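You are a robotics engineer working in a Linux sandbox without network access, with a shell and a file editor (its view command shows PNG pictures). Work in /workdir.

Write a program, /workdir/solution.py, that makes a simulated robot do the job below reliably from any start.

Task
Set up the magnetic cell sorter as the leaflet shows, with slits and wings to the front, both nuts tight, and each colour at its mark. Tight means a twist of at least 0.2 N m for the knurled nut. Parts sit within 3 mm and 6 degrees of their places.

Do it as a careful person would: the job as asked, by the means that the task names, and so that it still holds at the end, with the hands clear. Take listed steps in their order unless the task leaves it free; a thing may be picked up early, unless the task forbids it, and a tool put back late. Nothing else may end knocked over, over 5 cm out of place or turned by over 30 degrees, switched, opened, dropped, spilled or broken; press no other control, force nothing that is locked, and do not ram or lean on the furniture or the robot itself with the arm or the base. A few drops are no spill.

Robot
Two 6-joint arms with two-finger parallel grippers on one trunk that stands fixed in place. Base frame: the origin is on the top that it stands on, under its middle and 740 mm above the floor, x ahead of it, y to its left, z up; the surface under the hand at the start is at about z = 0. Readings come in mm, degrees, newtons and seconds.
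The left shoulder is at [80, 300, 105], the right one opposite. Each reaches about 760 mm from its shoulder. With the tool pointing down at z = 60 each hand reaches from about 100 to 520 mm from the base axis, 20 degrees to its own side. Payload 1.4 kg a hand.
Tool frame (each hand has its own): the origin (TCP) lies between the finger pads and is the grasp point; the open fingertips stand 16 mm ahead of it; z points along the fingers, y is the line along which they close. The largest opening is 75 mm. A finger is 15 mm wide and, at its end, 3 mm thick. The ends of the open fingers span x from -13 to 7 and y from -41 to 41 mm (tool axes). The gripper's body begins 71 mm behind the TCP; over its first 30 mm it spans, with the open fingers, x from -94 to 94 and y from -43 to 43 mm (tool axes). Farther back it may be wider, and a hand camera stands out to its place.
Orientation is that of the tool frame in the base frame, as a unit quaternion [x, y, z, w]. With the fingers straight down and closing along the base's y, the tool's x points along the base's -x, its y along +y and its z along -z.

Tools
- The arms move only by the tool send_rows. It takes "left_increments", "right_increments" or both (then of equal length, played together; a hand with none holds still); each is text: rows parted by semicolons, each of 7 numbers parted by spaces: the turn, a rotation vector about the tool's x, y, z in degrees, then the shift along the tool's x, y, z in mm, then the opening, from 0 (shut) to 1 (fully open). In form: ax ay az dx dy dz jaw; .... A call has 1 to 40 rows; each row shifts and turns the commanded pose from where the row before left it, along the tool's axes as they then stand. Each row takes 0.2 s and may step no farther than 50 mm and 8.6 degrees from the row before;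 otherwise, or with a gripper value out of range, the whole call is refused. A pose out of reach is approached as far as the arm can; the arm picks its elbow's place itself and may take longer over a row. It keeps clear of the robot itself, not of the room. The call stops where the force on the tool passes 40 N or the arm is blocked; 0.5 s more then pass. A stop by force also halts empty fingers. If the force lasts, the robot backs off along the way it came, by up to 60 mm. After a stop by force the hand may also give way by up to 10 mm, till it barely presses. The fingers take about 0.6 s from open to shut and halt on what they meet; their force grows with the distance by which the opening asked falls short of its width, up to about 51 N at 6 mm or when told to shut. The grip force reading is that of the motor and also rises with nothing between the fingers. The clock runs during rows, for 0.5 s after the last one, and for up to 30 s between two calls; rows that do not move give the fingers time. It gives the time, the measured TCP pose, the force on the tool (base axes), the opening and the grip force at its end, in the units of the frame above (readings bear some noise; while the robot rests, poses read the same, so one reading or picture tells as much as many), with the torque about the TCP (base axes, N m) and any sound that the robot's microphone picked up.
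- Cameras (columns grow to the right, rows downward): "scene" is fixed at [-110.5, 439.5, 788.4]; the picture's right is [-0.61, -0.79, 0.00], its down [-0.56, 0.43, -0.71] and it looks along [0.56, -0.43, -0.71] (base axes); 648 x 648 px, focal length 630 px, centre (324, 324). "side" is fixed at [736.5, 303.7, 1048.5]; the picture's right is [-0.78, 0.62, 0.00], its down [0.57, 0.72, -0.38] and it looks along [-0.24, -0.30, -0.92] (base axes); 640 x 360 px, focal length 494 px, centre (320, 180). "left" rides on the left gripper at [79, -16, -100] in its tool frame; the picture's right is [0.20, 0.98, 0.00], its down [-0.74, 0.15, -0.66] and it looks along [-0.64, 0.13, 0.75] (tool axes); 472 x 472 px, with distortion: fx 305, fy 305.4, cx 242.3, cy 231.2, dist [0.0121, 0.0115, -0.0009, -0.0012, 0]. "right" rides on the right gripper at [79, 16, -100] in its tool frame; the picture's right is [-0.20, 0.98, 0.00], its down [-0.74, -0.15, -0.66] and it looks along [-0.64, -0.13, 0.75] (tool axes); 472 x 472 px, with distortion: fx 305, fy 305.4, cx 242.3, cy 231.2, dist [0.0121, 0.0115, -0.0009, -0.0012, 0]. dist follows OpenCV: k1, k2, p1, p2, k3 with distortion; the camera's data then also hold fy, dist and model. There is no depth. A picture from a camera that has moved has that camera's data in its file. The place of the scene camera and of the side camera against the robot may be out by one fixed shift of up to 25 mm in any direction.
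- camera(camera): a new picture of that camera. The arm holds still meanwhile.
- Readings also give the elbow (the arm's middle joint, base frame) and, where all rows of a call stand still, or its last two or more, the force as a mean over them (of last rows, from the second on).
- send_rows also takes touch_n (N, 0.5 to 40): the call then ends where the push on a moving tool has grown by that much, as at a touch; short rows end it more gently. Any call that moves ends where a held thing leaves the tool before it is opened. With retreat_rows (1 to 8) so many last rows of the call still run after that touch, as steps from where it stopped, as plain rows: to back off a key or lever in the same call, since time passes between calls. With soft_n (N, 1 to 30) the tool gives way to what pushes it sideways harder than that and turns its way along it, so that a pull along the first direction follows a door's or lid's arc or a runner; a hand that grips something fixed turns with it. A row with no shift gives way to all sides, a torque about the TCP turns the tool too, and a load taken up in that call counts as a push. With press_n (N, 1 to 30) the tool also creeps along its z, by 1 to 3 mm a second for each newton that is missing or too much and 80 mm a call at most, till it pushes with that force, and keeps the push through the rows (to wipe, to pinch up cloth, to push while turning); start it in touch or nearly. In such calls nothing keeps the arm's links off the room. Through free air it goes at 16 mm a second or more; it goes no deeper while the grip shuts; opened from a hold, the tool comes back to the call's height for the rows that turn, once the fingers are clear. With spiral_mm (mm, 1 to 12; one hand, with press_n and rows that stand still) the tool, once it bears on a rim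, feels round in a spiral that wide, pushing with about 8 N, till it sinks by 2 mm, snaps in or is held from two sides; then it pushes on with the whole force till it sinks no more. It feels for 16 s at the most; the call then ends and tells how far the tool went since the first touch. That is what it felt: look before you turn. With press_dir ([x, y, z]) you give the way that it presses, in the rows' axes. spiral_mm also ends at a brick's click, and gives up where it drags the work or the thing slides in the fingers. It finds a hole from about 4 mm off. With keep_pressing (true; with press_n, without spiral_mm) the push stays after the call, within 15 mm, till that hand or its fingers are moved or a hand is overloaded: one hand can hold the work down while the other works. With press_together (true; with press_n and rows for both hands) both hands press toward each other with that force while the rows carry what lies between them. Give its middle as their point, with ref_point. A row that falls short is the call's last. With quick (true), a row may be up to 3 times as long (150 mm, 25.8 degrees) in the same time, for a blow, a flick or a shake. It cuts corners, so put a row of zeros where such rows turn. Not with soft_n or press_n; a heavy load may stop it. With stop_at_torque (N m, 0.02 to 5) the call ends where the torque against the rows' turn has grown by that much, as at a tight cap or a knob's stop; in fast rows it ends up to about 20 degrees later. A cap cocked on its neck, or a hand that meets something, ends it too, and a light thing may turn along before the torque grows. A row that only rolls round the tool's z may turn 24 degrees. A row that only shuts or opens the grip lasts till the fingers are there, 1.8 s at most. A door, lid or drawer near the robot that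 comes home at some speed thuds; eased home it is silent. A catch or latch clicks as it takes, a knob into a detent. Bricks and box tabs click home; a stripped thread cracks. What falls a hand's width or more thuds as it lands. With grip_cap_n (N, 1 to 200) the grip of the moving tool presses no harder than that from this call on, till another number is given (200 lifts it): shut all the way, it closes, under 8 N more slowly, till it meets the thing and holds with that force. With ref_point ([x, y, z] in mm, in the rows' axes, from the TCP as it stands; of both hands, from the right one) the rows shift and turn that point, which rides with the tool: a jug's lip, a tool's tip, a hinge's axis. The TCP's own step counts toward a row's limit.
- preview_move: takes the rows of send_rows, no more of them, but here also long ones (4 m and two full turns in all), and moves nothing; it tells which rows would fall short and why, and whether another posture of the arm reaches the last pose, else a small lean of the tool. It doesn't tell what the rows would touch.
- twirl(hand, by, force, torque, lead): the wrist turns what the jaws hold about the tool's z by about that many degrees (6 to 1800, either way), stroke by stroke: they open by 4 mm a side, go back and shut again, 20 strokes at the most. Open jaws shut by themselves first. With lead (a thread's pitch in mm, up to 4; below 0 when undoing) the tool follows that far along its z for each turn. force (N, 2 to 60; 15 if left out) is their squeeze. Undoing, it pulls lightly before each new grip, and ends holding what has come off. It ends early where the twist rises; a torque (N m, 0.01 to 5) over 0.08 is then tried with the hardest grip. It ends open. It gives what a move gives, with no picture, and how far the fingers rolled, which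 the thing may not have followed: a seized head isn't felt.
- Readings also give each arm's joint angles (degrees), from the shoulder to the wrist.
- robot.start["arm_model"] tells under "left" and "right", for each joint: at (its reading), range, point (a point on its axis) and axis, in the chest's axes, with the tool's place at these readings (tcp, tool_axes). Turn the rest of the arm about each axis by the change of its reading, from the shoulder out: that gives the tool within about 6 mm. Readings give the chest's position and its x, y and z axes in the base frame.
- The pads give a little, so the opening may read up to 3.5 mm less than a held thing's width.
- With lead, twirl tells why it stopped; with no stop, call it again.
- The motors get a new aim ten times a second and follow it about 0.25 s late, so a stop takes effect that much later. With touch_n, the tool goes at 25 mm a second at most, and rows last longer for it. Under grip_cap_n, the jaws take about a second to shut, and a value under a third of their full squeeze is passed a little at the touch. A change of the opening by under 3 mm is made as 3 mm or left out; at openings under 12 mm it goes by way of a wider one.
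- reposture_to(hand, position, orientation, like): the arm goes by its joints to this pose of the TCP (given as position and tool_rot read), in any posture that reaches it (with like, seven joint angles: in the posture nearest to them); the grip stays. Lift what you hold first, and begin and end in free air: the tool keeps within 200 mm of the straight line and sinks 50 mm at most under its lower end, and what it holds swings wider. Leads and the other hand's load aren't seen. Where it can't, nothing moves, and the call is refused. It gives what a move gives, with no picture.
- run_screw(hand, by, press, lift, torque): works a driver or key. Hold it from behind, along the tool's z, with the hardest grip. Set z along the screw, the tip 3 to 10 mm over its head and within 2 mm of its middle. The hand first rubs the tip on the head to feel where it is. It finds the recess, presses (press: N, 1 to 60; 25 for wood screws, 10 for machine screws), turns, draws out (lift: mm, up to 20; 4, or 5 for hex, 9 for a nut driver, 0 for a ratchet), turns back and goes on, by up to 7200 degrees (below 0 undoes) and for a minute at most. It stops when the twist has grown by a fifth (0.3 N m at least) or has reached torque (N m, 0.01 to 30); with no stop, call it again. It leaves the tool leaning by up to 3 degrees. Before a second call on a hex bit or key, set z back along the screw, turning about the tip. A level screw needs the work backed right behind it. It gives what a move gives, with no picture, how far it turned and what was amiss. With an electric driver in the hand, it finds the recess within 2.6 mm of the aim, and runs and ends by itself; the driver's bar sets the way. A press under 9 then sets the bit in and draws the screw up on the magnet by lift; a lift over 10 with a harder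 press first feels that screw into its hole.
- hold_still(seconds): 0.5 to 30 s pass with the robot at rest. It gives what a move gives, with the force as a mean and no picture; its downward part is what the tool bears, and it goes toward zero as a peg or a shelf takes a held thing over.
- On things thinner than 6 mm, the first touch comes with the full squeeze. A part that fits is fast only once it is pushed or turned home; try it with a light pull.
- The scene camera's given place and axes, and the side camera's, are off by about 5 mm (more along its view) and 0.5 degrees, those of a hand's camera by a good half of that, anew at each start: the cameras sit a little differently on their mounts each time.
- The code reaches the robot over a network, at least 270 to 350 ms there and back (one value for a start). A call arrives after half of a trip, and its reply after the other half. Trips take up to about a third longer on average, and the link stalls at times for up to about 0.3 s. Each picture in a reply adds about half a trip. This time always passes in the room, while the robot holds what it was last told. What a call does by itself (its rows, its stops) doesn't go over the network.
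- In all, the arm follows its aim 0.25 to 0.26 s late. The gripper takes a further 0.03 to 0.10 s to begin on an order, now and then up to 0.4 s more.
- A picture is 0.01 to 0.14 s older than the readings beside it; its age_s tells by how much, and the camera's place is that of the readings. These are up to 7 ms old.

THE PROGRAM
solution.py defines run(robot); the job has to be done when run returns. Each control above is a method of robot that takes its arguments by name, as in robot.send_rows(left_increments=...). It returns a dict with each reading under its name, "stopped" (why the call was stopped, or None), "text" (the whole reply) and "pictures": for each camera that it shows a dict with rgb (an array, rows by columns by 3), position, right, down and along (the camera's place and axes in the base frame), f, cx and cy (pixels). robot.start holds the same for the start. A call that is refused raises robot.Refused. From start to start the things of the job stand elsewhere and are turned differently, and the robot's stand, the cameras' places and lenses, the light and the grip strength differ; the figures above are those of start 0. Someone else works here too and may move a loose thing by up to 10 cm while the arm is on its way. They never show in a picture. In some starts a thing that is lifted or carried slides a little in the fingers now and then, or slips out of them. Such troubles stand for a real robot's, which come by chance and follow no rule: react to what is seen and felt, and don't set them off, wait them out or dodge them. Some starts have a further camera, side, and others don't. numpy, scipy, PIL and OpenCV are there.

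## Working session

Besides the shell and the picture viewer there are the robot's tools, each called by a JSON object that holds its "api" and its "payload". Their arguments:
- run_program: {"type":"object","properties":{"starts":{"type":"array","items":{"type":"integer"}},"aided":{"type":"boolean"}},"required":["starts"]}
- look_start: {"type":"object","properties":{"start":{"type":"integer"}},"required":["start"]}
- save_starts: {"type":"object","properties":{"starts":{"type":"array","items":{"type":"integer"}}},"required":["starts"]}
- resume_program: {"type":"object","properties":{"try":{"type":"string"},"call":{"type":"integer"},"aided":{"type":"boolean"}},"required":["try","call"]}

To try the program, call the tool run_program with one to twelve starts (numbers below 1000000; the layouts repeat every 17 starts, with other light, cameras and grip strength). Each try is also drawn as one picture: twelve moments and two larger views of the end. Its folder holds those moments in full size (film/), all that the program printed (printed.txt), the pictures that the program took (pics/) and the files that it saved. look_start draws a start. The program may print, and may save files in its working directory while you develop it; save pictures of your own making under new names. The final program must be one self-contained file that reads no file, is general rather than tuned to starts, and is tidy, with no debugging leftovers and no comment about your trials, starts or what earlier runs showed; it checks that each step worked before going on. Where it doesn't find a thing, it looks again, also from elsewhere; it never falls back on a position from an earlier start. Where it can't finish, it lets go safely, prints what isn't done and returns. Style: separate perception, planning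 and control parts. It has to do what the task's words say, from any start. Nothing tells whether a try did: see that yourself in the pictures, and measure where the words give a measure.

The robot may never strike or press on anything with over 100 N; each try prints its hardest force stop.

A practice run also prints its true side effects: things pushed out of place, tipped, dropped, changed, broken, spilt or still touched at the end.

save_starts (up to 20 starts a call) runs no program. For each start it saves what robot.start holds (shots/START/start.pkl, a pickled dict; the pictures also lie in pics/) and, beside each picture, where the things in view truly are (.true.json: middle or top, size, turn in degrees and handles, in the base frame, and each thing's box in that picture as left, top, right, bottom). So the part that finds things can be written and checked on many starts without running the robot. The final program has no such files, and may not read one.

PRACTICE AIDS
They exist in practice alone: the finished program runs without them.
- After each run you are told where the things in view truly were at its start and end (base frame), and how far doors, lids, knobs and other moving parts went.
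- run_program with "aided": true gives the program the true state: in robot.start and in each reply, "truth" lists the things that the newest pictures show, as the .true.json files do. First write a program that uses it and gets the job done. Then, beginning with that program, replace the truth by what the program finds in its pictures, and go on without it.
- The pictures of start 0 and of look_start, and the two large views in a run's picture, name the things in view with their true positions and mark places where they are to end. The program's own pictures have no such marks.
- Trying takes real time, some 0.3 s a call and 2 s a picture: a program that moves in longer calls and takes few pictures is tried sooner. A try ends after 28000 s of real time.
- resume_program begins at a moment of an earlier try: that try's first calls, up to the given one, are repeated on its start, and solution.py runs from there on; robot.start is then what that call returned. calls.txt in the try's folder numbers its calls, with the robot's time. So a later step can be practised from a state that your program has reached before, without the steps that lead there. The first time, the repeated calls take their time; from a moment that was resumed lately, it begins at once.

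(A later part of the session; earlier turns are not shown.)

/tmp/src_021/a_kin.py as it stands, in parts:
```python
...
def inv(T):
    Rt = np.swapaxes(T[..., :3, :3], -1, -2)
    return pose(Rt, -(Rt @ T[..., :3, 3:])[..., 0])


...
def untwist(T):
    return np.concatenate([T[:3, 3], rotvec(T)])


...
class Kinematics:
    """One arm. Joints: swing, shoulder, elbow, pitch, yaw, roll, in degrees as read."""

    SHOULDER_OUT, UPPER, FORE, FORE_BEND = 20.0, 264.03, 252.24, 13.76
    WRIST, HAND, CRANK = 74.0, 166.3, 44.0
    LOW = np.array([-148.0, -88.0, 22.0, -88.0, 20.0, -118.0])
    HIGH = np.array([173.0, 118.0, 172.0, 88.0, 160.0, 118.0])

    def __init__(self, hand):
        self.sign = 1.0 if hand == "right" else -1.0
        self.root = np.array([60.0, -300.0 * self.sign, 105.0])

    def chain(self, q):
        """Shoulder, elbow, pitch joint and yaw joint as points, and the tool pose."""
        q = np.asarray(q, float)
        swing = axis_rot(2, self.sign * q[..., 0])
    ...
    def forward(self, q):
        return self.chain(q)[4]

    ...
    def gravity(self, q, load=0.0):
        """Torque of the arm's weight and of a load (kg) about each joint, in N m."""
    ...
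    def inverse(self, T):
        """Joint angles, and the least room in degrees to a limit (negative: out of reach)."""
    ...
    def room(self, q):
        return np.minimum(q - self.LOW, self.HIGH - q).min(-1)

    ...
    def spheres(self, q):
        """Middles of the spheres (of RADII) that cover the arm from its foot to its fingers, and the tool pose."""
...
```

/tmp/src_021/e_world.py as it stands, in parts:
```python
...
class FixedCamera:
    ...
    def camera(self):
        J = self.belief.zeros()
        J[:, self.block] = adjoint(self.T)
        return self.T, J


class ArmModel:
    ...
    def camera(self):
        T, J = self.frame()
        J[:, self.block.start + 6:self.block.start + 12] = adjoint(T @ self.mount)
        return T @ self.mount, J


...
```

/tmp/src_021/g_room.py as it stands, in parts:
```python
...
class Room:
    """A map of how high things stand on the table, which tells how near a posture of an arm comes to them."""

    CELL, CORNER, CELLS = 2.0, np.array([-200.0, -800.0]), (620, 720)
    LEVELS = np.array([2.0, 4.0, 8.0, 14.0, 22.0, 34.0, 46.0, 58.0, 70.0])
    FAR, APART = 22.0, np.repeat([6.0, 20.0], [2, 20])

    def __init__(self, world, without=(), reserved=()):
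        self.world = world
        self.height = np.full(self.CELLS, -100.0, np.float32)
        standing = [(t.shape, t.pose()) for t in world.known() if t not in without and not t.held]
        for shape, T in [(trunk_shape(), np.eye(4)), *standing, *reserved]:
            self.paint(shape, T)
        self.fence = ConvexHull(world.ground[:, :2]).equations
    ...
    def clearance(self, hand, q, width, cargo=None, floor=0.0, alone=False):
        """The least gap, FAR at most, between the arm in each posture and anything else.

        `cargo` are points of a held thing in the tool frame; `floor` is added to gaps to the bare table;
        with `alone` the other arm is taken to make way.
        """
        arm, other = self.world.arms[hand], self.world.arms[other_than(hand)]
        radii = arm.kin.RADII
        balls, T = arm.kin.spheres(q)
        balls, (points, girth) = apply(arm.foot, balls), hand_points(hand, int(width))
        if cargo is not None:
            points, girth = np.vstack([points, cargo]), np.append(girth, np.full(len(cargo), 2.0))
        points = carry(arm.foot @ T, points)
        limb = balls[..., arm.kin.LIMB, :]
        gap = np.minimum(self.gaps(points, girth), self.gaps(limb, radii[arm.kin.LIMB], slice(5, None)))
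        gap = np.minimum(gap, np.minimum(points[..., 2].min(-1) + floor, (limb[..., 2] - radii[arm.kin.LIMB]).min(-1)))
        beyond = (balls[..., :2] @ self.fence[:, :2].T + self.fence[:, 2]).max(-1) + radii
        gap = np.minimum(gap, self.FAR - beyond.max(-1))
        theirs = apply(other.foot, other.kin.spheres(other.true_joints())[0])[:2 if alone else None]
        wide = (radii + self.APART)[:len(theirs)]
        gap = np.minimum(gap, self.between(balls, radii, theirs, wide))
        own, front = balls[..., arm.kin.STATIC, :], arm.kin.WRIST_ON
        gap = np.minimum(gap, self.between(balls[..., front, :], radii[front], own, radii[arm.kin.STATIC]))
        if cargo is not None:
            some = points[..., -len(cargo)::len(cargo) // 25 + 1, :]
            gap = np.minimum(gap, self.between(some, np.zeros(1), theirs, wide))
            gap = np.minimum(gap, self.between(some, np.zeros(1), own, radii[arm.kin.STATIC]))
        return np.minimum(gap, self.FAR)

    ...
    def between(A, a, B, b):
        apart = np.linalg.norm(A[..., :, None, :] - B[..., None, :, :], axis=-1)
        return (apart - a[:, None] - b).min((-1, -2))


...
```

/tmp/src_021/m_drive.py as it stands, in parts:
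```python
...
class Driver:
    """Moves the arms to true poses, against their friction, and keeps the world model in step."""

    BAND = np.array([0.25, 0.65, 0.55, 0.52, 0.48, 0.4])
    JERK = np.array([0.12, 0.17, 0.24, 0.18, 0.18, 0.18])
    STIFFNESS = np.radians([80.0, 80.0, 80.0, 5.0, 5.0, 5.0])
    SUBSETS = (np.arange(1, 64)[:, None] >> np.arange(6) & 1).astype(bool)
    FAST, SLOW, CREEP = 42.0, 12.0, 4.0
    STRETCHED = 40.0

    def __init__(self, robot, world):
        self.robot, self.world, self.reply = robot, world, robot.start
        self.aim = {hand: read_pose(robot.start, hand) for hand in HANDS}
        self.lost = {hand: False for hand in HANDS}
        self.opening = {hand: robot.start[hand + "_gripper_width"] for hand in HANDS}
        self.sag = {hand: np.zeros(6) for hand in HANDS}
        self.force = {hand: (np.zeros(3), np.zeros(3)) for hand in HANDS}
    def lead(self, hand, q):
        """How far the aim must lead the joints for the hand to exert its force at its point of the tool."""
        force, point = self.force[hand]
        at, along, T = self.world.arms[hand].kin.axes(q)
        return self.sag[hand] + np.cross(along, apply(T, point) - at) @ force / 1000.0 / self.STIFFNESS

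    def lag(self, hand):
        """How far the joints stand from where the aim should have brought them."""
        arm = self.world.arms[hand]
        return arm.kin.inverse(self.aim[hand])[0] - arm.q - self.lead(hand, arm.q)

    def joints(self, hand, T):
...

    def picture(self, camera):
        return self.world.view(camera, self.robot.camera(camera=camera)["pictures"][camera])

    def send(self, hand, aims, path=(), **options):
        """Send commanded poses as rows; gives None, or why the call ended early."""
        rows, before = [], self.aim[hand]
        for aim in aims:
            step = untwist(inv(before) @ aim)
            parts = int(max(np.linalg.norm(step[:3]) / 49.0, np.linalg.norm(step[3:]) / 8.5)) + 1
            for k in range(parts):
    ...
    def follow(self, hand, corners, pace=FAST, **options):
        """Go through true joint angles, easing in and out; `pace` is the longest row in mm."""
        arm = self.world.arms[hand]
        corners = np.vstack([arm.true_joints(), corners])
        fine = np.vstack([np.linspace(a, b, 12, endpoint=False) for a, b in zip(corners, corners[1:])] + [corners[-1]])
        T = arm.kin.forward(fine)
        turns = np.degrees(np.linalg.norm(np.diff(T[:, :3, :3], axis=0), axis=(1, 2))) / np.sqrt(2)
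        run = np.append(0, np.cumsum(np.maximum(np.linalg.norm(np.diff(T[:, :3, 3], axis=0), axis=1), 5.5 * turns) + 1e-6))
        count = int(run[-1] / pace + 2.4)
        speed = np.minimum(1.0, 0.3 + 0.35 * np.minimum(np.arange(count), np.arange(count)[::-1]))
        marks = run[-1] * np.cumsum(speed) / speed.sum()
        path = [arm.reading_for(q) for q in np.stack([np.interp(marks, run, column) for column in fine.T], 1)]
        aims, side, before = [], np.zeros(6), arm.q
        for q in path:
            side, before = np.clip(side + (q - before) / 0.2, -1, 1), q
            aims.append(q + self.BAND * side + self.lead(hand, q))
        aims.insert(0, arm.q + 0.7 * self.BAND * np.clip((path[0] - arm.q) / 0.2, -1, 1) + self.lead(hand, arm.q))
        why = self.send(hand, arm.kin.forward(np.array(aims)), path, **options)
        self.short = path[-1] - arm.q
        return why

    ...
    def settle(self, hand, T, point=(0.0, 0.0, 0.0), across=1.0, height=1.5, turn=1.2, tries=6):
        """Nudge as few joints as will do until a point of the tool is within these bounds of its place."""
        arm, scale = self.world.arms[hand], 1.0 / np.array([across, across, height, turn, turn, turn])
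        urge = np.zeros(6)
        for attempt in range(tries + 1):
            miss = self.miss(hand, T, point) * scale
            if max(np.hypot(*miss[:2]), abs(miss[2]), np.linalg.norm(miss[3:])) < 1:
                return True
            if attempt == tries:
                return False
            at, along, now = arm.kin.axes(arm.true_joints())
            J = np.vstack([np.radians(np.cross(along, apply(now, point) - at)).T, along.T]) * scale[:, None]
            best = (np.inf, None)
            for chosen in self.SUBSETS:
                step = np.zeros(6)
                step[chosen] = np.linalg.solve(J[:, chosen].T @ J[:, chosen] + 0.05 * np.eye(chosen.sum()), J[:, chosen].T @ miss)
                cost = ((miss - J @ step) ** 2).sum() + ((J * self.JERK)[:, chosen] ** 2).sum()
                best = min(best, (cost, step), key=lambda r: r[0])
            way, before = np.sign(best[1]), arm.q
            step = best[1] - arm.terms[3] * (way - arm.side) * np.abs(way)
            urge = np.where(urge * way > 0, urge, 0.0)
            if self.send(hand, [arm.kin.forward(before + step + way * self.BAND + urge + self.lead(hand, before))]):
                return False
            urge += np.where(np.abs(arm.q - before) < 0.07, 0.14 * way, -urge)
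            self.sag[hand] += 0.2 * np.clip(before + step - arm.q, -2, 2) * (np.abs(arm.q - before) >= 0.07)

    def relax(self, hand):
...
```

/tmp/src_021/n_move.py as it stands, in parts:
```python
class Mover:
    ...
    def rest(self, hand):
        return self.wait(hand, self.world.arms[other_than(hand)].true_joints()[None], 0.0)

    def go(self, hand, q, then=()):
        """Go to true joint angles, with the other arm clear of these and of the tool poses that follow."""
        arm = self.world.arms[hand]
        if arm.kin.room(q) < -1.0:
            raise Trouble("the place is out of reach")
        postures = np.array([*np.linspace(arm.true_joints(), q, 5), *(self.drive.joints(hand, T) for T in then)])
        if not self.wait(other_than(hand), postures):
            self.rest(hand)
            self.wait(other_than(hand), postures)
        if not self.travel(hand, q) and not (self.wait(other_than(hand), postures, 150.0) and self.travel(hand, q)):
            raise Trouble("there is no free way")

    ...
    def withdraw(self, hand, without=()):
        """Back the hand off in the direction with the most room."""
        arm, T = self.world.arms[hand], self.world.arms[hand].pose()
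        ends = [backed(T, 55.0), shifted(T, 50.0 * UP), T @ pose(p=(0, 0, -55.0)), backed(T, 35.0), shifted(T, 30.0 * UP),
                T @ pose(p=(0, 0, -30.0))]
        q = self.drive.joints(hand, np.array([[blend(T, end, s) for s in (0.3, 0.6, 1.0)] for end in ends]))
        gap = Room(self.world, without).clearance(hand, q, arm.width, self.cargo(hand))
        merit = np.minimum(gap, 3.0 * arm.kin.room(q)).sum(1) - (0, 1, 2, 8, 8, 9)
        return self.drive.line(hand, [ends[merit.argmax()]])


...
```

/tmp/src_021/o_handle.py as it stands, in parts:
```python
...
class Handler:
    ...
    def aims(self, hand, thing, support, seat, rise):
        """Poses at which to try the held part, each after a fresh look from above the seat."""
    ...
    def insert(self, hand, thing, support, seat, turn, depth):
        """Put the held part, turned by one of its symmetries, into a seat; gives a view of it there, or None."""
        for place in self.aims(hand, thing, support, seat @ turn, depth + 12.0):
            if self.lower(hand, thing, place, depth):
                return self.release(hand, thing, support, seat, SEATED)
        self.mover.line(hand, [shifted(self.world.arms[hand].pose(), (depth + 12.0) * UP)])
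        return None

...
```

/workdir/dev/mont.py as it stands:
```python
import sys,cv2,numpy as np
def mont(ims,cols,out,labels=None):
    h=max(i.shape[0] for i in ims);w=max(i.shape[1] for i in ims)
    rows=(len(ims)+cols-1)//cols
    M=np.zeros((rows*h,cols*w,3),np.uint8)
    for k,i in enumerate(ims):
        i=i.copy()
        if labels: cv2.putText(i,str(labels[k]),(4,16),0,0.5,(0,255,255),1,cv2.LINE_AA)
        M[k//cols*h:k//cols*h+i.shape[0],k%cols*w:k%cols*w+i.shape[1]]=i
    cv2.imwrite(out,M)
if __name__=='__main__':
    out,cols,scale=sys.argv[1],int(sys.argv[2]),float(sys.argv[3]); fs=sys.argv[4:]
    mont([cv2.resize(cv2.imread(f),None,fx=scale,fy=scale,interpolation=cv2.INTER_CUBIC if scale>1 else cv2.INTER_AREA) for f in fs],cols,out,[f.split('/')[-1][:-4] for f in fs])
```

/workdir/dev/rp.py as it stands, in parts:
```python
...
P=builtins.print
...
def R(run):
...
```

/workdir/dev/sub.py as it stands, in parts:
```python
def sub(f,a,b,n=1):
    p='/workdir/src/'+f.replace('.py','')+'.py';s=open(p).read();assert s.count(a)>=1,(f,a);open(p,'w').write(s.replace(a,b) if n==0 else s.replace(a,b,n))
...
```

```bash
cd /workdir && cat src/j_stand.py src/c_parts.py; cat dev/rp.py dev/dryall.sh dev/build.sh
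```

```text
# ------------------------------------------- planning: a good place for the stand

ORDER = ("rack", "tube", "bar", "nut", "column", "strainer")
SEATS = {"rack": 1, "tube": 4, "bar": 1, "nut": 2, "column": 4, "strainer": 4}
POSTS = np.array([-POST_X, POST_X]) + 1j * POST_Y


def built(world, T, kind):
    """(shape, pose) of the stand at T and of all that sits on it before a kind of part is due."""
    shapes = {thing.kind: thing.shape for thing in world.things}
    return [(world.stand.shape, T)] + [(shapes[earlier], T @ seat_on_stand(earlier, i))
                                       for earlier in ORDER[:ORDER.index(kind)] for i in range(SEATS[earlier])]


def turned_about(place, grip, headings):
    """Tool poses that hold an upright part at a place with a grip, for each heading of the fingers."""
    return pose(axis_rot(2, headings + 90.0 - np.angle(planar(grip[:3, 1]), deg=True)), place) @ grip


def longest_stroke(arm, place, grip, room=None, heights=(-7.0, 18.0)):
    """The headings at which the longest clockwise stroke on a nut begins and ends."""
    headings = np.angle(planar(place) - arm.root(), deg=True) + np.arange(112.0, -113.0, -4.0)
    tools = turned_about(place, grip, headings)
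    q, slack = arm.kin.inverse(inv(arm.foot) @ np.stack([shifted(tools, (0, 0, z)) for z in heights]))
    ok = slack.min(0) > 6.0
    if room is not None and ok.any():
        ok[ok] = room.clearance(arm.hand, q[0, ok], 38.0, alone=True) > 2.0
    ends = np.flatnonzero(np.diff(np.concatenate([[0], ok, [0]]))).reshape(-1, 2)
    first, last = max(ends, key=lambda run: run[1] - run[0], default=(0, 1))
    return headings[first], headings[last - 1]


class Fitness:
    """How hard it is to fit all parts, for any pose of the stand. It is tabled by each seat's distance and turn."""

    RADII, TURNS, WORST = np.arange(180.0, 700.0, 20.0), np.arange(0.0, 361.0, 12.0), 80.0
    SAMPLES = {"rack": ((0,), 1.0), "tube": ((0, 3), 1.0), "bar": ((0,), 2.0), "nut": ((0, 1), 1.0),
               "column": ((0, 3), 1.0), "strainer": ((0, 3), 1.0)}

    def __init__(self, world):
        self.world, self.tables = world, {}
        room = Room(world, [world.stand, world.rack, world.bar, *world.columns, *world.strainers])
        for hand, arm in world.arms.items():
            for kind in ORDER:
                thing = next(t for t in world.things if t.kind == kind)
                grips = self.between_posts(hand) if kind == "rack" else grips_for(thing, np.eye(4), (0, -40, 40), TILTS[TILTS >= 0])
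                turns = self.TURNS if kind in ("rack", "bar", "column") else np.zeros(1)
                seats = shifted(lying_at(arm.root() + self.RADII[:, None], np.exp(1j * np.radians(turns))),
                                seat_on_stand(kind)[2, 3] * UP)
                if kind == "column":
                    taking = np.array([rate(arm, kind, c.pose(), grips, lift_for(c), room, True)[0]
                                       for c in world.columns if c.known] or [0.0])
                    grips = grips.cheapest(np.minimum(taking, taking.min(0) + 4.0).mean(0), 160)[0]
                if kind == "nut":
                    arcs = [max(np.subtract(*longest_stroke(arm, T[0, :3, 3], grip)) for grip in grips.poses) for T in seats]
                    cost = 400.0 / (np.array(arcs)[:, None] + 1.0)
                else:
                    cost = (rate(arm, kind, seats, grips, rise_for(kind), turning=thing.small)[0] + grips.cost).min(-1, initial=np.inf)
                cost = np.broadcast_to(np.minimum(cost, self.WORST), (len(self.RADII), len(self.TURNS)))
                self.tables[hand, kind] = 0.7 * cost + 0.3 * maximum_filter(cost, 3, mode=("nearest", "wrap"))

    def between_posts(self, hand):
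        """The grips on the rack with which the hand fits between the stand's posts."""
        grips, (points, girth) = grips_for(self.world.rack, np.eye(4)), hand_points(hand, 47)
        tools = np.stack([shifted(seat_on_stand("rack") @ grips.poses, (0, 0, z)) for z in (0, rise_for("rack"))])
        gap = (self.world.stand.shape.distance(carry(tools, points)) - girth).min((0, 2))
        return grips.cheapest(np.where(gap > 4.0, 8.0 / np.maximum(gap, 4.0), np.inf), 90)[0]

    def __call__(self, place, turn):
        total = 0.0
        for kind, (indices, weight) in self.SAMPLES.items():
            for index in indices:
                seat, costs = place + turn * planar(seat_on_stand(kind, index)[:3, 3]), []
                for hand, arm in self.world.arms.items():
                    out = seat - arm.root()
                    at = [(np.abs(out) - self.RADII[0]) / 20.0, np.angle(turn / out, deg=True) % 360.0 / 12.0]
                    costs.append(map_coordinates(self.tables[hand, kind], at, order=1, cval=self.WORST))
                total = total + weight * np.min(costs, 0)
        return total


class Tow(NamedTuple):
    """A pull on one post of the stand: the tool's poses, and the stand's poses that they bring along."""
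    hand: str
    post: complex
    tools: np.ndarray
    track: np.ndarray


class Shift(NamedTuple):
    """The pulls that bring the stand to a pose, and the loose parts that must be moved first."""
    score: float
    tows: list
    goal: np.ndarray
    in_the_way: list


class StandPlanner:
    """Searches for up to three straight pulls on the stand's posts that bring it where the job can be done."""

    STEP, STEPS, GYRATION, MARGIN, RUIN = 20.0, 11, 90.0, 16.0, 120.0
    WAYS = np.exp(2j * np.pi * np.arange(16) / 16)
    RIM = np.concatenate([np.linspace(a, b, n, endpoint=False) for a, b, n in (
        (-117 - 57j, 117 - 57j, 9), (117 - 57j, 117 + 57j, 5), (117 + 57j, -117 + 57j, 9), (-117 + 57j, -117 - 57j, 5))])
    GRIPS = np.array([(62, 58), (72, 50), (85, 42), (98, 28)], float)
    WALLS = {"rack": 18.0, "tube": 48.0, "bar": 93.0, "nut": 142.0, "column": 175.0, "strainer": 205.0}
    NODE = np.dtype([("place", complex), ("turn", complex), ("cost", float), ("touched", int), ("barred", int),
                     ("free", int), ("parent", int), ("post", complex), ("way", complex), ("steps", int)])

    def __init__(self, world, fitness):
        self.world, self.fitness, T = world, fitness, world.stand.pose()
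        self.parts = [t for t in world.known() if t.kind in ORDER and not t.seated]
        self.loose = [t for t in self.parts if t.parent is None]
        self.room = Room(world, [world.stand, *self.loose])
        self.nodes = np.array([(planar(T[:3, 3]), planar(T[:3, 0]), 0, 0, 0, 0, -1, 0, 0, 0)], self.NODE)
        bare = Room(world, [world.stand, *self.parts])
        self.accesses = [self.access(part, bare) for part in self.parts]
        self.prices = np.array([self.RUIN if part not in self.loose else 6.0 if part.kind == "strainer" else 4.0 for part in self.parts])
        self.note_barred(self.nodes)
        self.chart()
        self.grow()

    def access(self, part, room):
        """Spheres that cover the arm, for each of a few ways to take a part; None if there is no way at all."""
        ways, T = [], part.pose()
        grips = grips_for(part, T)
        for arm in self.world.arms.values():
            cost, turn = rate(arm, part.kind, T, grips, lift_for(part), room, True)
            chosen = []
            for k in np.argsort(cost + grips.cost)[:(cost + grips.cost < 14.0).sum()]:
                tool = T @ symmetries(part.kind)[turn[k]] @ grips.poses[k]
                if len(chosen) < 3 and all(np.linalg.norm(apply(tool, (0, 0, -150)) - apply(B, (0, 0, -150))) > 50 for B in chosen):
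                    chosen.append(tool)
            ways += [(arm, np.stack([tool, shifted(tool, (0, 0, 20))])) for tool in chosen]
        pull = None if ways or part not in self.loose else Raker(self.world, part, room).best()
        ways += [(self.world.arms[pull.hand], pull.tools[[0, -1]])] if pull else []
        return np.array([apply(arm.foot, arm.kin.spheres(arm.kin.inverse(inv(arm.foot) @ tools)[0])[0])
                         for arm, tools in ways]) if ways else None

    def note_barred(self, nodes):
        """Note for each pose of the stand, as bits, the parts that it keeps the arms from and those free so far."""
        nodes["barred"] = 0
        for i, (part, balls) in enumerate(zip(self.parts, self.accesses)):
            if balls is not None:
                low = balls[..., 2].min((0, 1)) < 255.0
                z, radii = balls[..., low, 2], Kinematics.RADII[low]
                flat = planar(balls[..., low, :])
                near = np.flatnonzero(np.abs(nodes["place"][:, None] - flat.ravel()).min(1) < 200.0)
                at = (flat - nodes["place"][near, None, None, None]) / nodes["turn"][near, None, None, None]
                x, y = np.abs(at.real), at.imag
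                gaps = [np.maximum(np.hypot(dx.clip(0), dy.clip(0)), dz) for dx, dy, dz in (
                    (x - 117, np.abs(y) - 57, z - 14), (x - 105, np.abs(y) - 18, z - self.WALLS[part.kind]),
                    (np.abs(x - POST_X) - 6, np.abs(y - POST_Y) - 6, z - POST_TOP))]
                nodes["barred"][near] |= (np.min(gaps, 0) < radii + 6.0).any((2, 3)).all(1) << i
        nodes["free"] |= ~nodes["barred"]

    def price(self, bits, free):
        """What it costs to get these parts out of the way."""
        bits, free = (a[:, None] >> np.arange(len(self.parts)) & 1 for a in (bits, free))
        return (bits * np.where(free, self.prices, self.RUIN)).sum(1)

    def cells(self, nodes):
        return self.room.cell(spatial(nodes["place"][:, None] + nodes["turn"][:, None] * self.RIM))

    def chart(self):
        """Maps of where the stand's rim may be, and of the loose parts that it would touch there."""
        def apart(taken):
            return cv2.distanceTransform((~taken).astype(np.uint8), cv2.DIST_L2, 3) * Room.CELL

        def too_near(distance):
            return distance < min(self.MARGIN, distance[self.cells(self.nodes)].min() - 2.5)

        grid = spatial(planar(np.moveaxis(np.indices(Room.CELLS), 0, -1) * Room.CELL + Room.CORNER))
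        self.open = ~too_near(apart(self.room.height > 0)) & ~too_near(self.world.inland(grid) + self.MARGIN + 8.0)
        self.touches = np.zeros(Room.CELLS, int)
        for i, part in enumerate(self.parts):
            if part in self.loose:
                taken = np.zeros(Room.CELLS, bool)
                taken[self.room.cell(apply(part.pose(), part.shape.skin(5.0)))] = True
                self.touches |= too_near(apart(taken) - 4.0) << i

    def grow(self):
        roots, first = np.array([arm.root() for arm in self.world.arms.values()]), 0
        for _ in range(3):
            parent, post, way = (a.ravel() for a in np.meshgrid(np.arange(first, len(self.nodes)), POSTS, self.WAYS))
            front, first = self.nodes[parent], len(self.nodes)
            front["parent"], front["post"], front["way"], front["steps"] = parent, post, way, 0
            front["cost"] += 2.0
            reach, found = np.ones((len(front), 2), bool), [self.nodes[:0]]
            for _ in range(self.STEPS + 1):
                distance = np.abs((front["place"] + front["turn"] * front["post"])[:, None] - roots)
                reach &= (distance > 270.0) & (distance < 690.0)
                cells = self.cells(front)
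                front["touched"] |= np.bitwise_or.reduce(self.touches[cells], 1)
                alive = reach.any(1) & self.open[cells].all(1)
                front, reach = front[alive], reach[alive]
                found.append(front[front["steps"] > 1])
                front["place"], front["turn"] = towed(front["place"], front["turn"], front["post"], self.STEP * front["way"], self.GYRATION)
                front["steps"] += 1
                front["cost"] += 0.1
            found = np.concatenate(found)
            found["cost"] += self.price(found["touched"] & ~self.nodes["touched"][found["parent"]], found["free"])
            nodes = np.concatenate([self.nodes, found])
            cell = np.stack([nodes["place"].real / 25.0, nodes["place"].imag / 25.0, np.angle(nodes["turn"], deg=True) / 12.0])
            stuck = self.price(np.full(len(nodes), -1), self.nodes["free"][nodes["parent"].clip(0)]) // self.RUIN
            rank = np.argsort(nodes["cost"])
            keep = rank[np.unique((np.array([1e6, 1e3, 1.0]) @ cell.round() + 1e9 * stuck)[rank], return_index=True)[1]]
            found = nodes[keep[keep >= first]]
            self.note_barred(found)
            self.nodes = np.concatenate([self.nodes, found])

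    def tow(self, node):
        """How a hand can make the pull that leads to a node, or None."""
        start = self.nodes[node["parent"]]
        states = [(start["place"], start["turn"])]
        for _ in range(node["steps"]):
            states.append(towed(*states[-1], node["post"], self.STEP * node["way"], self.GYRATION))
        place, turn = np.array(states).T
        track, post, best = lying_at(place, turn), place + turn * node["post"], (np.inf, None)
        grip, swerve, share = (a.reshape(-1, 1) for a in np.meshgrid(np.arange(4), np.arange(-60, 61, 15), (1.0, 0.5, 0.0)))
        some = np.linspace(0, len(post) - 1, 4).round().astype(int)
        for hand, arm in self.world.arms.items():
            out, (z, tilt) = post - arm.root(), np.moveaxis(self.GRIPS[grip], -1, 0)
            slip = np.angle(turn / turn[0] * out[0] / out, deg=True)
            tools = pose(tool_rot(np.angle(out, deg=True) + swerve + share * slip, tilt), spatial(post, z))
            checked = np.concatenate([tools[:, some], tools[:, [0, -1]] @ pose(p=(0, 0, -55.0))], 1)
            q, slack = arm.kin.inverse(inv(arm.foot) @ checked)
            fit = np.flatnonzero(slack.min(1) > 6.0)
            if len(fit):
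                balls = carry(inv(track[[*some, 0, -1]]) @ arm.foot, arm.kin.spheres(q[fit])[0])
                own = np.delete(self.world.stand.shape.distance(balls) - arm.kin.RADII, (16, 17, 18, 19), -1).min((1, 2))
                gap = np.minimum(self.room.clearance(hand, q[fit], 40.0, alone=True).min(1), own)
                cost = (np.where(gap > 8.0, 30.0 / np.maximum(gap, 8.0), np.inf) + 15.0 / slack[fit].min(1) + z[fit, 0] / 40.0
                        + (swerve[fit, 0] / 60.0) ** 2 + (1.0 - share[fit, 0]) * np.abs(slip[-1]) / 40.0)
                best = min(best, (cost.min(), Tow(hand, node["post"], tools[fit[cost.argmin()]], track)), key=lambda r: r[0])
        return best[1]

    def workable(self, T):
        """Whether the hands have room at the outer seats of the stand at a pose."""
        for kinds, stage in ((("rack", "tube", "bar"), "rack"), (("nut", "column", "strainer"), "nut")):
            room = Room(self.world, [self.world.stand, *self.loose], built(self.world, T, stage))
            for part in {part.kind: part for part in self.parts if part.kind in kinds}.values():
                grips = grips_for(part, np.eye(4), tilts=TILTS[5::2] if part.small else TILTS)
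                for index in Fitness.SAMPLES[part.kind][0]:
                    if not any(rate(arm, part.kind, T @ seat_on_stand(part.kind, index), grips, rise_for(part.kind), room)[0].min() < 9.0
                               for arm in self.world.arms.values()):
                        return False
        return True

    def best(self):
        """The best shift of the stand; it may be none."""
        nodes = self.nodes
        score = (nodes["cost"] + self.fitness(nodes["place"], nodes["turn"])
                 + self.price(nodes["barred"] & ~nodes["touched"], nodes["free"]))
        tows, cramped = {}, []
        for k in np.argsort(score)[:400]:
            chain, node = [k], nodes[k]
            while nodes[chain[0]]["parent"] >= 0:
                chain.insert(0, nodes[chain[0]]["parent"])
            if any(abs(node["place"] - other["place"]) + 100.0 * abs(node["turn"] - other["turn"]) < 45.0 for other in cramped):
                continue
            for index in chain[1:]:
                if index not in tows:
                    tows[index] = self.tow(nodes[index])
                if tows[index] is None:
                    break
            else:
                goal = lying_at(node["place"], node["turn"])
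                if len(cramped) > 12 or self.workable(goal):
                    bits = (node["touched"] | node["barred"]) & nodes[0]["free"]
                    return Shift(score[k], [tows[i] for i in chain[1:]], goal,
                                 [part for i, part in enumerate(self.parts) if bits >> i & 1 and part in self.loose])
                cramped.append(node)
        return Shift(np.inf, [], self.world.stand.pose(), [])


# ------------------------------------------------------ the sorter's parts
# Each part's frame has its origin in the middle of its underside, z up and the front toward -y.

COLOURS = ("green", "orange", "blue", "yellow")
PITCH, HOLDER_PITCH = 40.0, 44.0
HOLDER_FLOOR = {"tube": 4.0, "column": 5.0}
BASE_TOP, FRAME_TOP, SEAT_Y = 12.0, 18.4, -2.5
BAR_HOLE_Y, BAR_SLOT_Y = 10.0, -3.0
POST_X, POST_Y, POST_SHOULDER, POST_TOP = 98.0, 10.4, 112.0, 154.0
RACK_TOP, BAR_TOP, NUT_TOP, TUBE_TOP, COLUMN_TOP, STRAINER_TOP = 36.0, 30.0, 16.0, 75.0, 94.0, 28.0
COLUMN_NECK, STRAINER_NECK, TUBE_SEAT, NUT_START = 45.0, 11.3, 5.5, 148.7


def slot_x(index, pitch=PITCH):
    return (index - 1.5) * pitch


def holder_slot(kind, index):
    """Where a tube or a column stands in its holder."""
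    return pose(p=(slot_x(index, HOLDER_PITCH), 0, HOLDER_FLOOR[kind]))


def stand_shape(order=COLOURS):
    s = Shape()
    s.order = order
    s.box((-117.3, -56.7, 0), (117.3, 56.7, BASE_TOP), "dark", foot=0)
    for i, colour in enumerate(order):
        s.patch((slot_x(i) - 12.3, -48.1), (slot_x(i) + 12.3, -33.5), BASE_TOP + 0.2, colour)
    for x in (-POST_X, POST_X):
        s.drum(x, POST_Y, BASE_TOP, POST_SHOULDER, 6.9, "any", 0.5, top=0.6, foot=0)
        s.drum(x, POST_Y, POST_SHOULDER, POST_TOP, 3.9, "any", 0.5, top=0, foot=0)
    s.patch((-83.8, -26.1), (83.8, 21.2), FRAME_TOP, "light", 0.5)
    s.patch((-79.8, -22.1), (79.8, 17.2), FRAME_TOP, "dark", 0.5)
    return s


def rack_shape():
    s = Shape()
    s.box((-78.1, -18.6, 0), (78.1, 18.6, RACK_TOP), "red", trim=3)
    for i in range(4):
        s.ring(slot_x(i), 0, RACK_TOP, 6.4, "dark")
    return s


def bar_shape():
    s = Shape()
    s.box((-111.2, -17.3, 0), (111.2, 17.3, BAR_TOP), "purple")
    for x in (-POST_X, POST_X):
        s.ring(x, BAR_HOLE_Y, BAR_TOP, 4.3, "dark")
    for i in range(4):
        s.patch((slot_x(i) - 4.5, BAR_SLOT_Y - 4.5), (slot_x(i) + 4.5, BAR_SLOT_Y + 4.5), BAR_TOP, "dark", sides="xXY")
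    return s


def nut_shape():
    s = Shape()
    s.drum(0, 0, 5.0, NUT_TOP, 12.7, "brass")
    s.drum(0, 0, 0, 5.0, 8.5, "brass", 0.4, top=0)
    s.ring(0, 0, NUT_TOP, 4.0, "dark")
    return s


def tube_shape(colour):
    s = Shape()
    s.drum(0, 0, 41.6, 69.3, 5.9, colour, top=0)
    s.ring(0, 0, 69.3, 5.9, colour, front="wall", out=UP)
    s.drum(0, 0, 0, TUBE_TOP, 5.4)
    return s


def column_shape():
    s = Shape()
    s.drum(0, 0, COLUMN_NECK, COLUMN_TOP - 1.5, 7.8, "any", 0.6, top=0, foot=0.5)
    s.drum(0, 0, COLUMN_TOP - 1.5, COLUMN_TOP, 8.8)
    s.ring(0, 0, COLUMN_TOP - 1.5, 8.8, "dark", 0.6, front="wall", back=-UP, out=-UP)
    s.ring(0, 0, COLUMN_TOP, 8.8, "any", 0.4, front=UP, back="wall")
    s.drum(0, 0, 12.0, COLUMN_NECK, 3.85, "dark", top=0, foot=0)
    s.drum(0, 0, 0.0, 6.0, 1.15, "dark", top=0, foot=0)
    s.hull([(x, y, z) for x in (-1.4, 1.4) for y, z in ((0, 11), (0, COLUMN_NECK), (-19.8, COLUMN_NECK), (-19.8, 23))])
    for side in (-1, 1):
        flank, end = (side, 0, 0), (0, -1, 0)
        for front, back in ((flank, end), (end, flank)):
            s.line((1.4 * side, -19.8, 23), (1.4 * side, -19.8, COLUMN_NECK), (side, -1, 0), "any", front, back, 0.6)
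    return s


def strainer_shape(colour):
    s = Shape()
    s.drum(0, 0, STRAINER_NECK, STRAINER_TOP, 10.8, colour, foot=0.5)
    s.drum(0, 0, 0, STRAINER_NECK, 5.1, colour, 0.5, top=0)
    return s


def holder_shape(y0, y1, top, holes=False):
    s = Shape()
    s.box((-87.8, y0, 0), (87.8, y1, top))
    s.patch((-87.8, y0), (87.8, y1), top, "light")
    for i in range(4 if holes else 0):
        s.ring(slot_x(i, HOLDER_PITCH), 0, top, 6.5, "dark", 2.0)
    return s


def on_leaflet(x, up):
    """A place on the leaflet's face, from its distances along and up that face."""
    return np.array([x, 0.5 * up, 2.5 + 0.866 * up])


def leaflet_shape():
    s = Shape()
    s.STEP = 7.0
    s.hull([(x, y, z) for x in (-209, 209) for y, z in ((0, 0), (0, 2.4), (150.5, 263), (191, 0))])
    face, up, along = np.array([0, -0.866, 0.5]), np.array([0, 0.5, 0.866]), np.array([1.0, 0, 0])
    for (x0, u0), (x1, u1), tone, weight in (((-209, 0), (209, 301), "light", 0.7), ((72, 15), (193, 77), "dark", 2.0)):
        for a, b, out in (((x0, u0), (x1, u0), -up), ((x0, u1), (x1, u1), up),
                          ((x0, u0), (x0, u1), -along), ((x1, u0), (x1, u1), along)):
            s.line(on_leaflet(*a), on_leaflet(*b), out, tone, front=face, weight=weight)
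    return s


# ------------------------------------------------------- the robot's shape

@lru_cache(maxsize=None)
def gripper_shape(width):
    """The gripper's solids and its fingers' outline, in the tool frame."""
    s = Shape()
    s.STEP = 1.5
    knuckle = [(6, 0, -12), (-22, 0, -12), (6, 7.7, -12), (-22, 7.7, -12)]
    tip = knuckle + [(6, 0, 15.3), (-7.5, 0, 15.3), (6, 3, 15.3), (-7.5, 3, 15.3)]
    root = knuckle + [(7, 23, -48), (9, 25, -70), (9, 3, -70), (-64, 3, -70), (-64, 25, -70)]
    for side in (-1, 1):
        at = lambda *points: (np.array(points, float) + (0, width / 2, 0)) * (1, side, 1)
        out = np.array([0.0, side, 0.0])
        s.hull(at(*tip))
        s.hull(at(*root))
        s.line(*at((5.58, 2.84, 15.13), (5.49, 7.66, -11.75)), out, "dark", trim=2)
        s.line(*at((5.49, 7.66, -11.75), (5.95, 21.13, -45)), out, "dark", trim=4)
        s.line(*at((-7.03, -0.28, 15.13), (-57.6, 2.64, -42)), -out, "dark", trim=4)
        s.line(*at((5.58, 0.9, 15.13), (5.58, 1.8, 15.13)), UP, "dark", weight=3, trim=0)
    s.box((-87, -max(45, width / 2 + 33), -90), (5, max(45, width / 2 + 33), -62))
    s.drum(-44, 0, -166, -90, 31)
    return s


@lru_cache(maxsize=None)
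def trunk_shape():
    s = Shape()
    s.drum(0, 0, 0, 45, 60)
    s.box((-160, -45, 0), (40, 45, 700))
    for y in (-300, 300):
        s.box((22, y - 102, 0), (98, y + 102, 6))
    return s


def limb_shape(kin, q):
    """The arm from its foot to the wrist, generously."""
    shoulder, elbow, pitch, yaw, T = kin.chain(q)
    joints = [kin.root * (1, 1, 0), shoulder, elbow, pitch, yaw, apply(T, (-kin.CRANK, 0, -130))]
    ball = 48.0 * unit([(x, y, z) for x in (-1, 0, 1) for y in (-1, 0, 1) for z in (-1, 0, 1) if (x + y + z) % 2])
    s = Shape()
    for a, b in zip(joints, joints[1:]):
        s.hull(np.vstack([a + ball, b + ball]))
    return s
"""replay tools: exec this; R(run) -> replies; job=replay(run,upto,frm) re-runs the program offline on the recorded replies"""
import sys,pickle,json,os,glob,time
for f in sorted(glob.glob('/workdir/src/[a-y]_*.py'))+['/workdir/dev/overlay.py']: exec(compile(open(f).read(),f,'exec'))
np.set_printoptions(precision=2,suppress=True,linewidth=200);sys.path.insert(0,'/workdir/dev')
from mont import mont
exec(open('/workdir/dev/plan.py').read())
P=builtins.print
def rdir(run): return glob.glob('/workdir/runs/'+run)[0] if '*' in run else '/workdir/runs/'+run
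def R(run):
    d=rdir(run);L=[];f=open(d+'/replies.pkl','rb')
    try:
        while True: L.append(pickle.load(f))
    except EOFError: pass
    base=int(open(d+'/resumed.txt').read().split('/st')[-1][:-4]) if os.path.exists(d+'/resumed.txt') else 0
    pics=sorted(glob.glob(d+'/pics/*.png'),key=lambda p:int(os.path.basename(p).split('_')[0]));cams=[k for k,e in enumerate(L) if e[0]=='camera']
    assert len(pics)>=len(cams),(len(pics),len(cams))
    for k,p in zip(cams,pics[len(pics)-len(cams):]):
        c=L[k][1]['camera'];assert p.endswith(c+'.png');L[k][2]['file']=p
    return {base+k:e for k,e in enumerate(L)}
def with_rgb(e):
    name,kw,r=e
    if name=='start': return dict(r,pictures={c:dict(p,rgb=cv2.imdecode(p['rgb'],1)) for c,p in r['pictures'].items()})
    if name=='camera': return dict(r,pictures={kw['camera']:dict(r['pictures'][kw['camera']],rgb=cv2.imread(r['file'])[...,::-1].copy())})
    return r
class Halt(BaseException): pass
class Player:
    class Refused(Exception): pass
    def __init__(s,L,n,upto): s.L,s.n,s.upto=L,n,upto;s.start=with_rgb(L[min(L)])
    def __getattr__(s,name):
        def call(**kw):
            s.n+=1
            if s.n>s.upto or s.n not in s.L: raise Halt()
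            e=s.L[s.n]
            if e[0]!=name or e[1].get('camera')!=kw.get('camera'): P('diverged at',s.n,name,e[0]);raise Halt()
            if 'refused' in e[2]: raise s.Refused(e[2]['refused'])
            return with_rgb(e)
        return call
VIEWS={}
wrapm(Driver,'picture',after=lambda s,v,c:VIEWS.__setitem__(TAP.n,v))
def state(run,upto):
    n=max([k for k in (int(os.path.basename(p)[2:-4]) for p in glob.glob(rdir(run)+'/st*.pkl')) if k<upto],default=0)
    return n,loads(rdir(run)+'/st%d.pkl'%n) if n else None
def replay(run,upto,frm=None,log=False):
    global TAP,JOB
    L=R(run);n=0 if frm==0 else max([k for k in (int(os.path.basename(p)[2:-4]) for p in glob.glob(rdir(run)+'/st*.pkl')) if k<(frm or upto-1)+1],default=0)
    TAP=Tap(Player(L,n,upto),False);TAP.record=False;TAP.n=n;VIEWS.clear()
    if log: TAP.log=sys.stdout
    try:
        if n: JOB=loads(rdir(run)+'/st%d.pkl'%n);JOB.drive.robot=TAP;JOB.work()
        else: _run(TAP)
    except Halt: pass
    return JOB
def shown(w,v,things,scale=2,crop=True):
    """picture with the believed outline (magenta) and matched points (green: fits, red: not)"""
    w.recall(v);im=cv2.resize(v.picture.rgb.clip(0,255).astype(np.uint8)[...,::-1],None,fx=scale,fy=scale,interpolation=cv2.INTER_CUBIC);sc=w.screens(v);txt=[];U=[]
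    for t in things:
        f=w.fit(v,t,sc);txt.append('%s q%.2f n%.0f sh%.2f w%.0f su%.0f'%(t.name,f.quality,f.count,f.share,f.weight.sum(),f.surprise))
        if hasattr(f,'residual') and len(f.residual)==len(f.points):
            for p in v.picture.project(apply(f.start,f.points[:,:3])): cv2.circle(im,tuple(((p+.5)*scale).astype(int).tolist()),0,(255,0,255),-1)
            for p,r,u in zip(f.uv,f.residual,f.used): cv2.circle(im,tuple(((p+.5)*scale).astype(int).tolist()),1,(0,255,0) if abs(r)<1 and u>.5 else (0,0,255),-1)
            U.append(f.uv)
    if crop and U:
        U=np.vstack(U)*scale;c=(U.min(0)+U.max(0))/2;h=max(np.ptp(U,axis=0).max()/2+25,60);im=cv2.getRectSubPix(im,(int(2*h),int(2*h)),tuple(c.tolist()))
    im=cv2.resize(im,(420,int(420*im.shape[0]/im.shape[1])),interpolation=cv2.INTER_AREA)
    for k,s in enumerate(txt): cv2.putText(im,s,(3,34+14*k),0,.42,(0,255,255),1,cv2.LINE_AA)
    return im
#!/bin/bash
# dry-run layouts on two cores; short report
cd /workdir; export OMP_NUM_THREADS=1
printf "%s\n" "$@" | xargs -P 2 -I{} sh -c 'timeout 280 python -u dev/dry.py {} > /tmp/dry{}.txt 2>&1'
for s in "$@"; do echo "--- $s"; grep -v "^    [lr]\|^Taking\|^Tightening" /tmp/dry$s.txt | uniq -c | sed 's/^ *1 //' | head -30; done
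#!/bin/bash
cd /workdir; cat src/[a-z]_*.py > solution.py; [ "$1" = final ] || cat dev/overlay.py >> solution.py; python -c "import ast;ast.parse(open('solution.py').read())" && echo built
```

```bash
cd /workdir && export OMP_NUM_THREADS=1 && cat > /tmp/a1.py <<'E'
exec(open('/workdir/dev/rp.py').read())
k=Kinematics('right');q=np.array([27.5,-17.7,139,70.1,95.8,-28.3]);b,T=k.spheres(q)
P(T[:3,3],T[:3,2],T[:3,0]);P(b)
D=np.linalg.norm(b[13:,None]-b[None,:6],axis=-1)-k.RADII[13:,None]-k.RADII[:6];P(D)
L=R('021_start3')
for n,e in L.items():
    if e[2].get('stopped') and 'body' in e[2]['stopped']:
        P(n,e[2]['text'][:400]);P(e[1])
E
python /tmp/a1.py 2>&1 | cut -c1-1200; grep -n "meet" runs/02*/log.txt | head
```

```text
[ 161.92 -289.29   55.51] [-0.13 -0.18 -0.98] [-0.54 -0.81  0.22]
[[  77.74 -290.77   36.75]
 [  77.74 -290.77  105.  ]
 [  63.5  -298.18  155.31]
 [  49.26 -305.59  205.61]
 [  35.02 -313.    255.92]
 [  20.78 -320.42  306.22]
 [   6.54 -327.83  356.53]
 [  34.27 -313.39  407.76]
 [  71.39 -294.07  382.31]
 [ 108.51 -274.75  356.86]
 [ 145.63 -255.42  331.41]
 [ 182.75 -236.1   305.96]
 [ 219.87 -216.78  280.51]
 [ 206.9  -223.53  207.97]
 [ 266.03 -192.75  194.53]
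 [ 202.9  -229.18  177.45]
 [ 198.43 -235.49  143.31]
 [ 219.87 -260.72  116.46]
 [ 166.6  -225.24  116.88]
 [ 170.95 -275.93   72.37]
 [ 151.01 -290.9   181.31]
 [ 114.76 -329.98  179.96]]
[[136.77  85.34  90.03  97.74 119.62 151.69]
 [172.49 133.38 147.67 160.63 183.57 214.2 ]
 [115.13  69.18  82.11  98.89 128.39 165.99]
 [ 87.23  50.16  74.26 101.2  138.05 180.56]
 [ 67.7   42.72  75.42 107.66 147.38 191.44]
 [ 38.42   8.04  42.01  77.63 120.59 167.24]
 [ 20.88  14.86  65.55 110.87 159.39 209.46]
 [ 90.07  28.79  27.58  41.64  75.67 118.85]
 [ 81.03  15.34   1.17  10.46  47.43  93.7 ]]
```

```bash
cd /workdir && export OMP_NUM_THREADS=1 && cat > /tmp/e1.py <<'E'
import sys; sys.path.insert(0,'dev')
from sub import sub
# --- limits
sub('src/a_kin.py','''    LOW = np.array([-148.0, -88.0, 22.0, -88.0, 20.0, -118.0])
    HIGH = np.array([173.0, 118.0, 172.0, 88.0, 160.0, 118.0])
''','''    LOW = np.array([-148.0, -88.0, 30.0, -88.0, 20.0, -118.0])
    HIGH = np.array([173.0, 118.0, 172.0, 88.0, 160.0, 118.0])
    STRETCH = np.array([0.0, 0.0, 8.0, 0.0, 0.0, 0.0])      # how much straighter the elbow may be for coarse work
''')
sub('src/n_move.py','if arm.kin.room(q) < -1.0:','if arm.kin.room(q + arm.kin.STRETCH) < -1.0:')
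sub('src/n_move.py','3.0 * arm.kin.room(q))','3.0 * arm.kin.room(q + arm.kin.STRETCH))')
sub('src/g_room.py','''        own, front = balls[..., arm.kin.STATIC, :], arm.kin.WRIST_ON
        gap = np.minimum(gap, self.between(balls[..., front, :], radii[front], own, radii[arm.kin.STATIC]))''',
'''        own, front = balls[..., arm.kin.STATIC, :], arm.kin.WRIST_ON
        gap = np.minimum(gap, self.between(balls[..., front, :], radii[front], own, radii[arm.kin.STATIC] + self.OWN))''')
sub('src/g_room.py','FAR, APART = 22.0, np.repeat([6.0, 20.0], [2, 20])','FAR, OWN, APART = 22.0, 9.0, np.repeat([6.0, 20.0], [2, 20])')
# --- driver
sub('src/m_drive.py','''    BAND = np.array([0.25, 0.65, 0.55, 0.52, 0.48, 0.4])
''','''    BAND, BAND_BY_WEIGHT = np.array([0.25, 0.25, 0.5, 0.52, 0.48, 0.4]), np.array([0.0, 0.07, 0.0, 0.0, 0.0, 0.0])
''')
sub('src/m_drive.py','STRETCHED = 40.0','STRETCHED = 45.0')
sub('src/m_drive.py','''    def lag(self, hand):
        """How far the joints stand from where the aim should have brought them."""
        arm = self.world.arms[hand]
        return arm.kin.inverse(self.aim[hand])[0] - arm.q - self.lead(hand, arm.q)
''','''    def band(self, hand, q):
        """How far friction holds each joint back from its aim."""
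        return self.BAND + self.BAND_BY_WEIGHT * np.abs(self.world.arms[hand].kin.gravity(q))
''')
sub('src/m_drive.py','''    def picture(self, camera):
        return self.world.view(camera, self.robot.camera(camera=camera)["pictures"][camera])
''','''    def picture(self, camera):
        """A view from a camera; that of a hand is taken again if the hand had not come to rest."""
        eye = self.world.cameras[camera].camera
        for _ in range(3):
            before, view = eye()[0], self.world.view(camera, self.robot.camera(camera=camera)["pictures"][camera])
            if np.abs(untwist(inv(before) @ view.T) * (1, 1, 1, 3, 3, 3)).max() < 1.5:
                break
        return view
''')
sub('src/m_drive.py','''            aims.append(q + self.BAND * side + self.lead(hand, q))
        aims.insert(0, arm.q + 0.7 * self.BAND * np.clip((path[0] - arm.q) / 0.2, -1, 1) + self.lead(hand, arm.q))
''','''            aims.append(q + self.band(hand, q) * side + self.lead(hand, q))
        aims.insert(0, arm.q + 0.7 * self.band(hand, arm.q) * np.clip((path[0] - arm.q) / 0.2, -1, 1) + self.lead(hand, arm.q))
        aims += aims[-1:] * (4 if path[-1][2] < self.STRETCHED else 0)
''')
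sub('src/m_drive.py','''            if self.send(hand, [arm.kin.forward(before + step + way * self.BAND + urge + self.lead(hand, before))]):
                return False
            urge += np.where(np.abs(arm.q - before) < 0.07, 0.14 * way, -urge)
            self.sag[hand] += 0.2 * np.clip(before + step - arm.q, -2, 2) * (np.abs(arm.q - before) >= 0.07)
''','''            aim = before + step + way * self.band(hand, before) + urge + self.lead(hand, before)
            if self.send(hand, [arm.kin.forward(aim)] * (3 if before[2] < self.STRETCHED else 1)):
                return False
            stuck = np.abs(arm.q - before) < 0.07
            if before[2] > self.STRETCHED:
                self.sag[hand] += 0.2 * np.clip(before + step + urge - arm.q, -2, 2) * ~stuck
            urge = np.where(stuck, 1.4 * urge + 0.16 * way, 0.0)
''')
E
python /tmp/e1.py && sed -n 1,200p dev/dry.py
```

```text
Traceback (most recent call last):
  File "/tmp/e1.py", line 4, in <module>
    sub('src/a_kin.py','''    LOW = np.array([-148.0, -88.0, 22.0, -88.0, 20.0, -118.0])
    ~~~^^^^^^^^^^^^^^^^^^^^^^^^^^^^^^^^^^^^^^^^^^^^^^^^^^^^^^^^^^^^^^^^^^^^^^^^^^^^^^^^^
  File "/workdir/dev/sub.py", line 2, in sub
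    p='/workdir/src/'+f.replace('.py','')+'.py';s=open(p).read();assert s.count(a)>=1,(f,a);open(p,'w').write(s.replace(a,b) if n==0 else s.replace(a,b,n))
                                                  ~~~~^^^
FileNotFoundError: [Errno 2] No such file or directory: '/workdir/src/src/a_kin.py'
```

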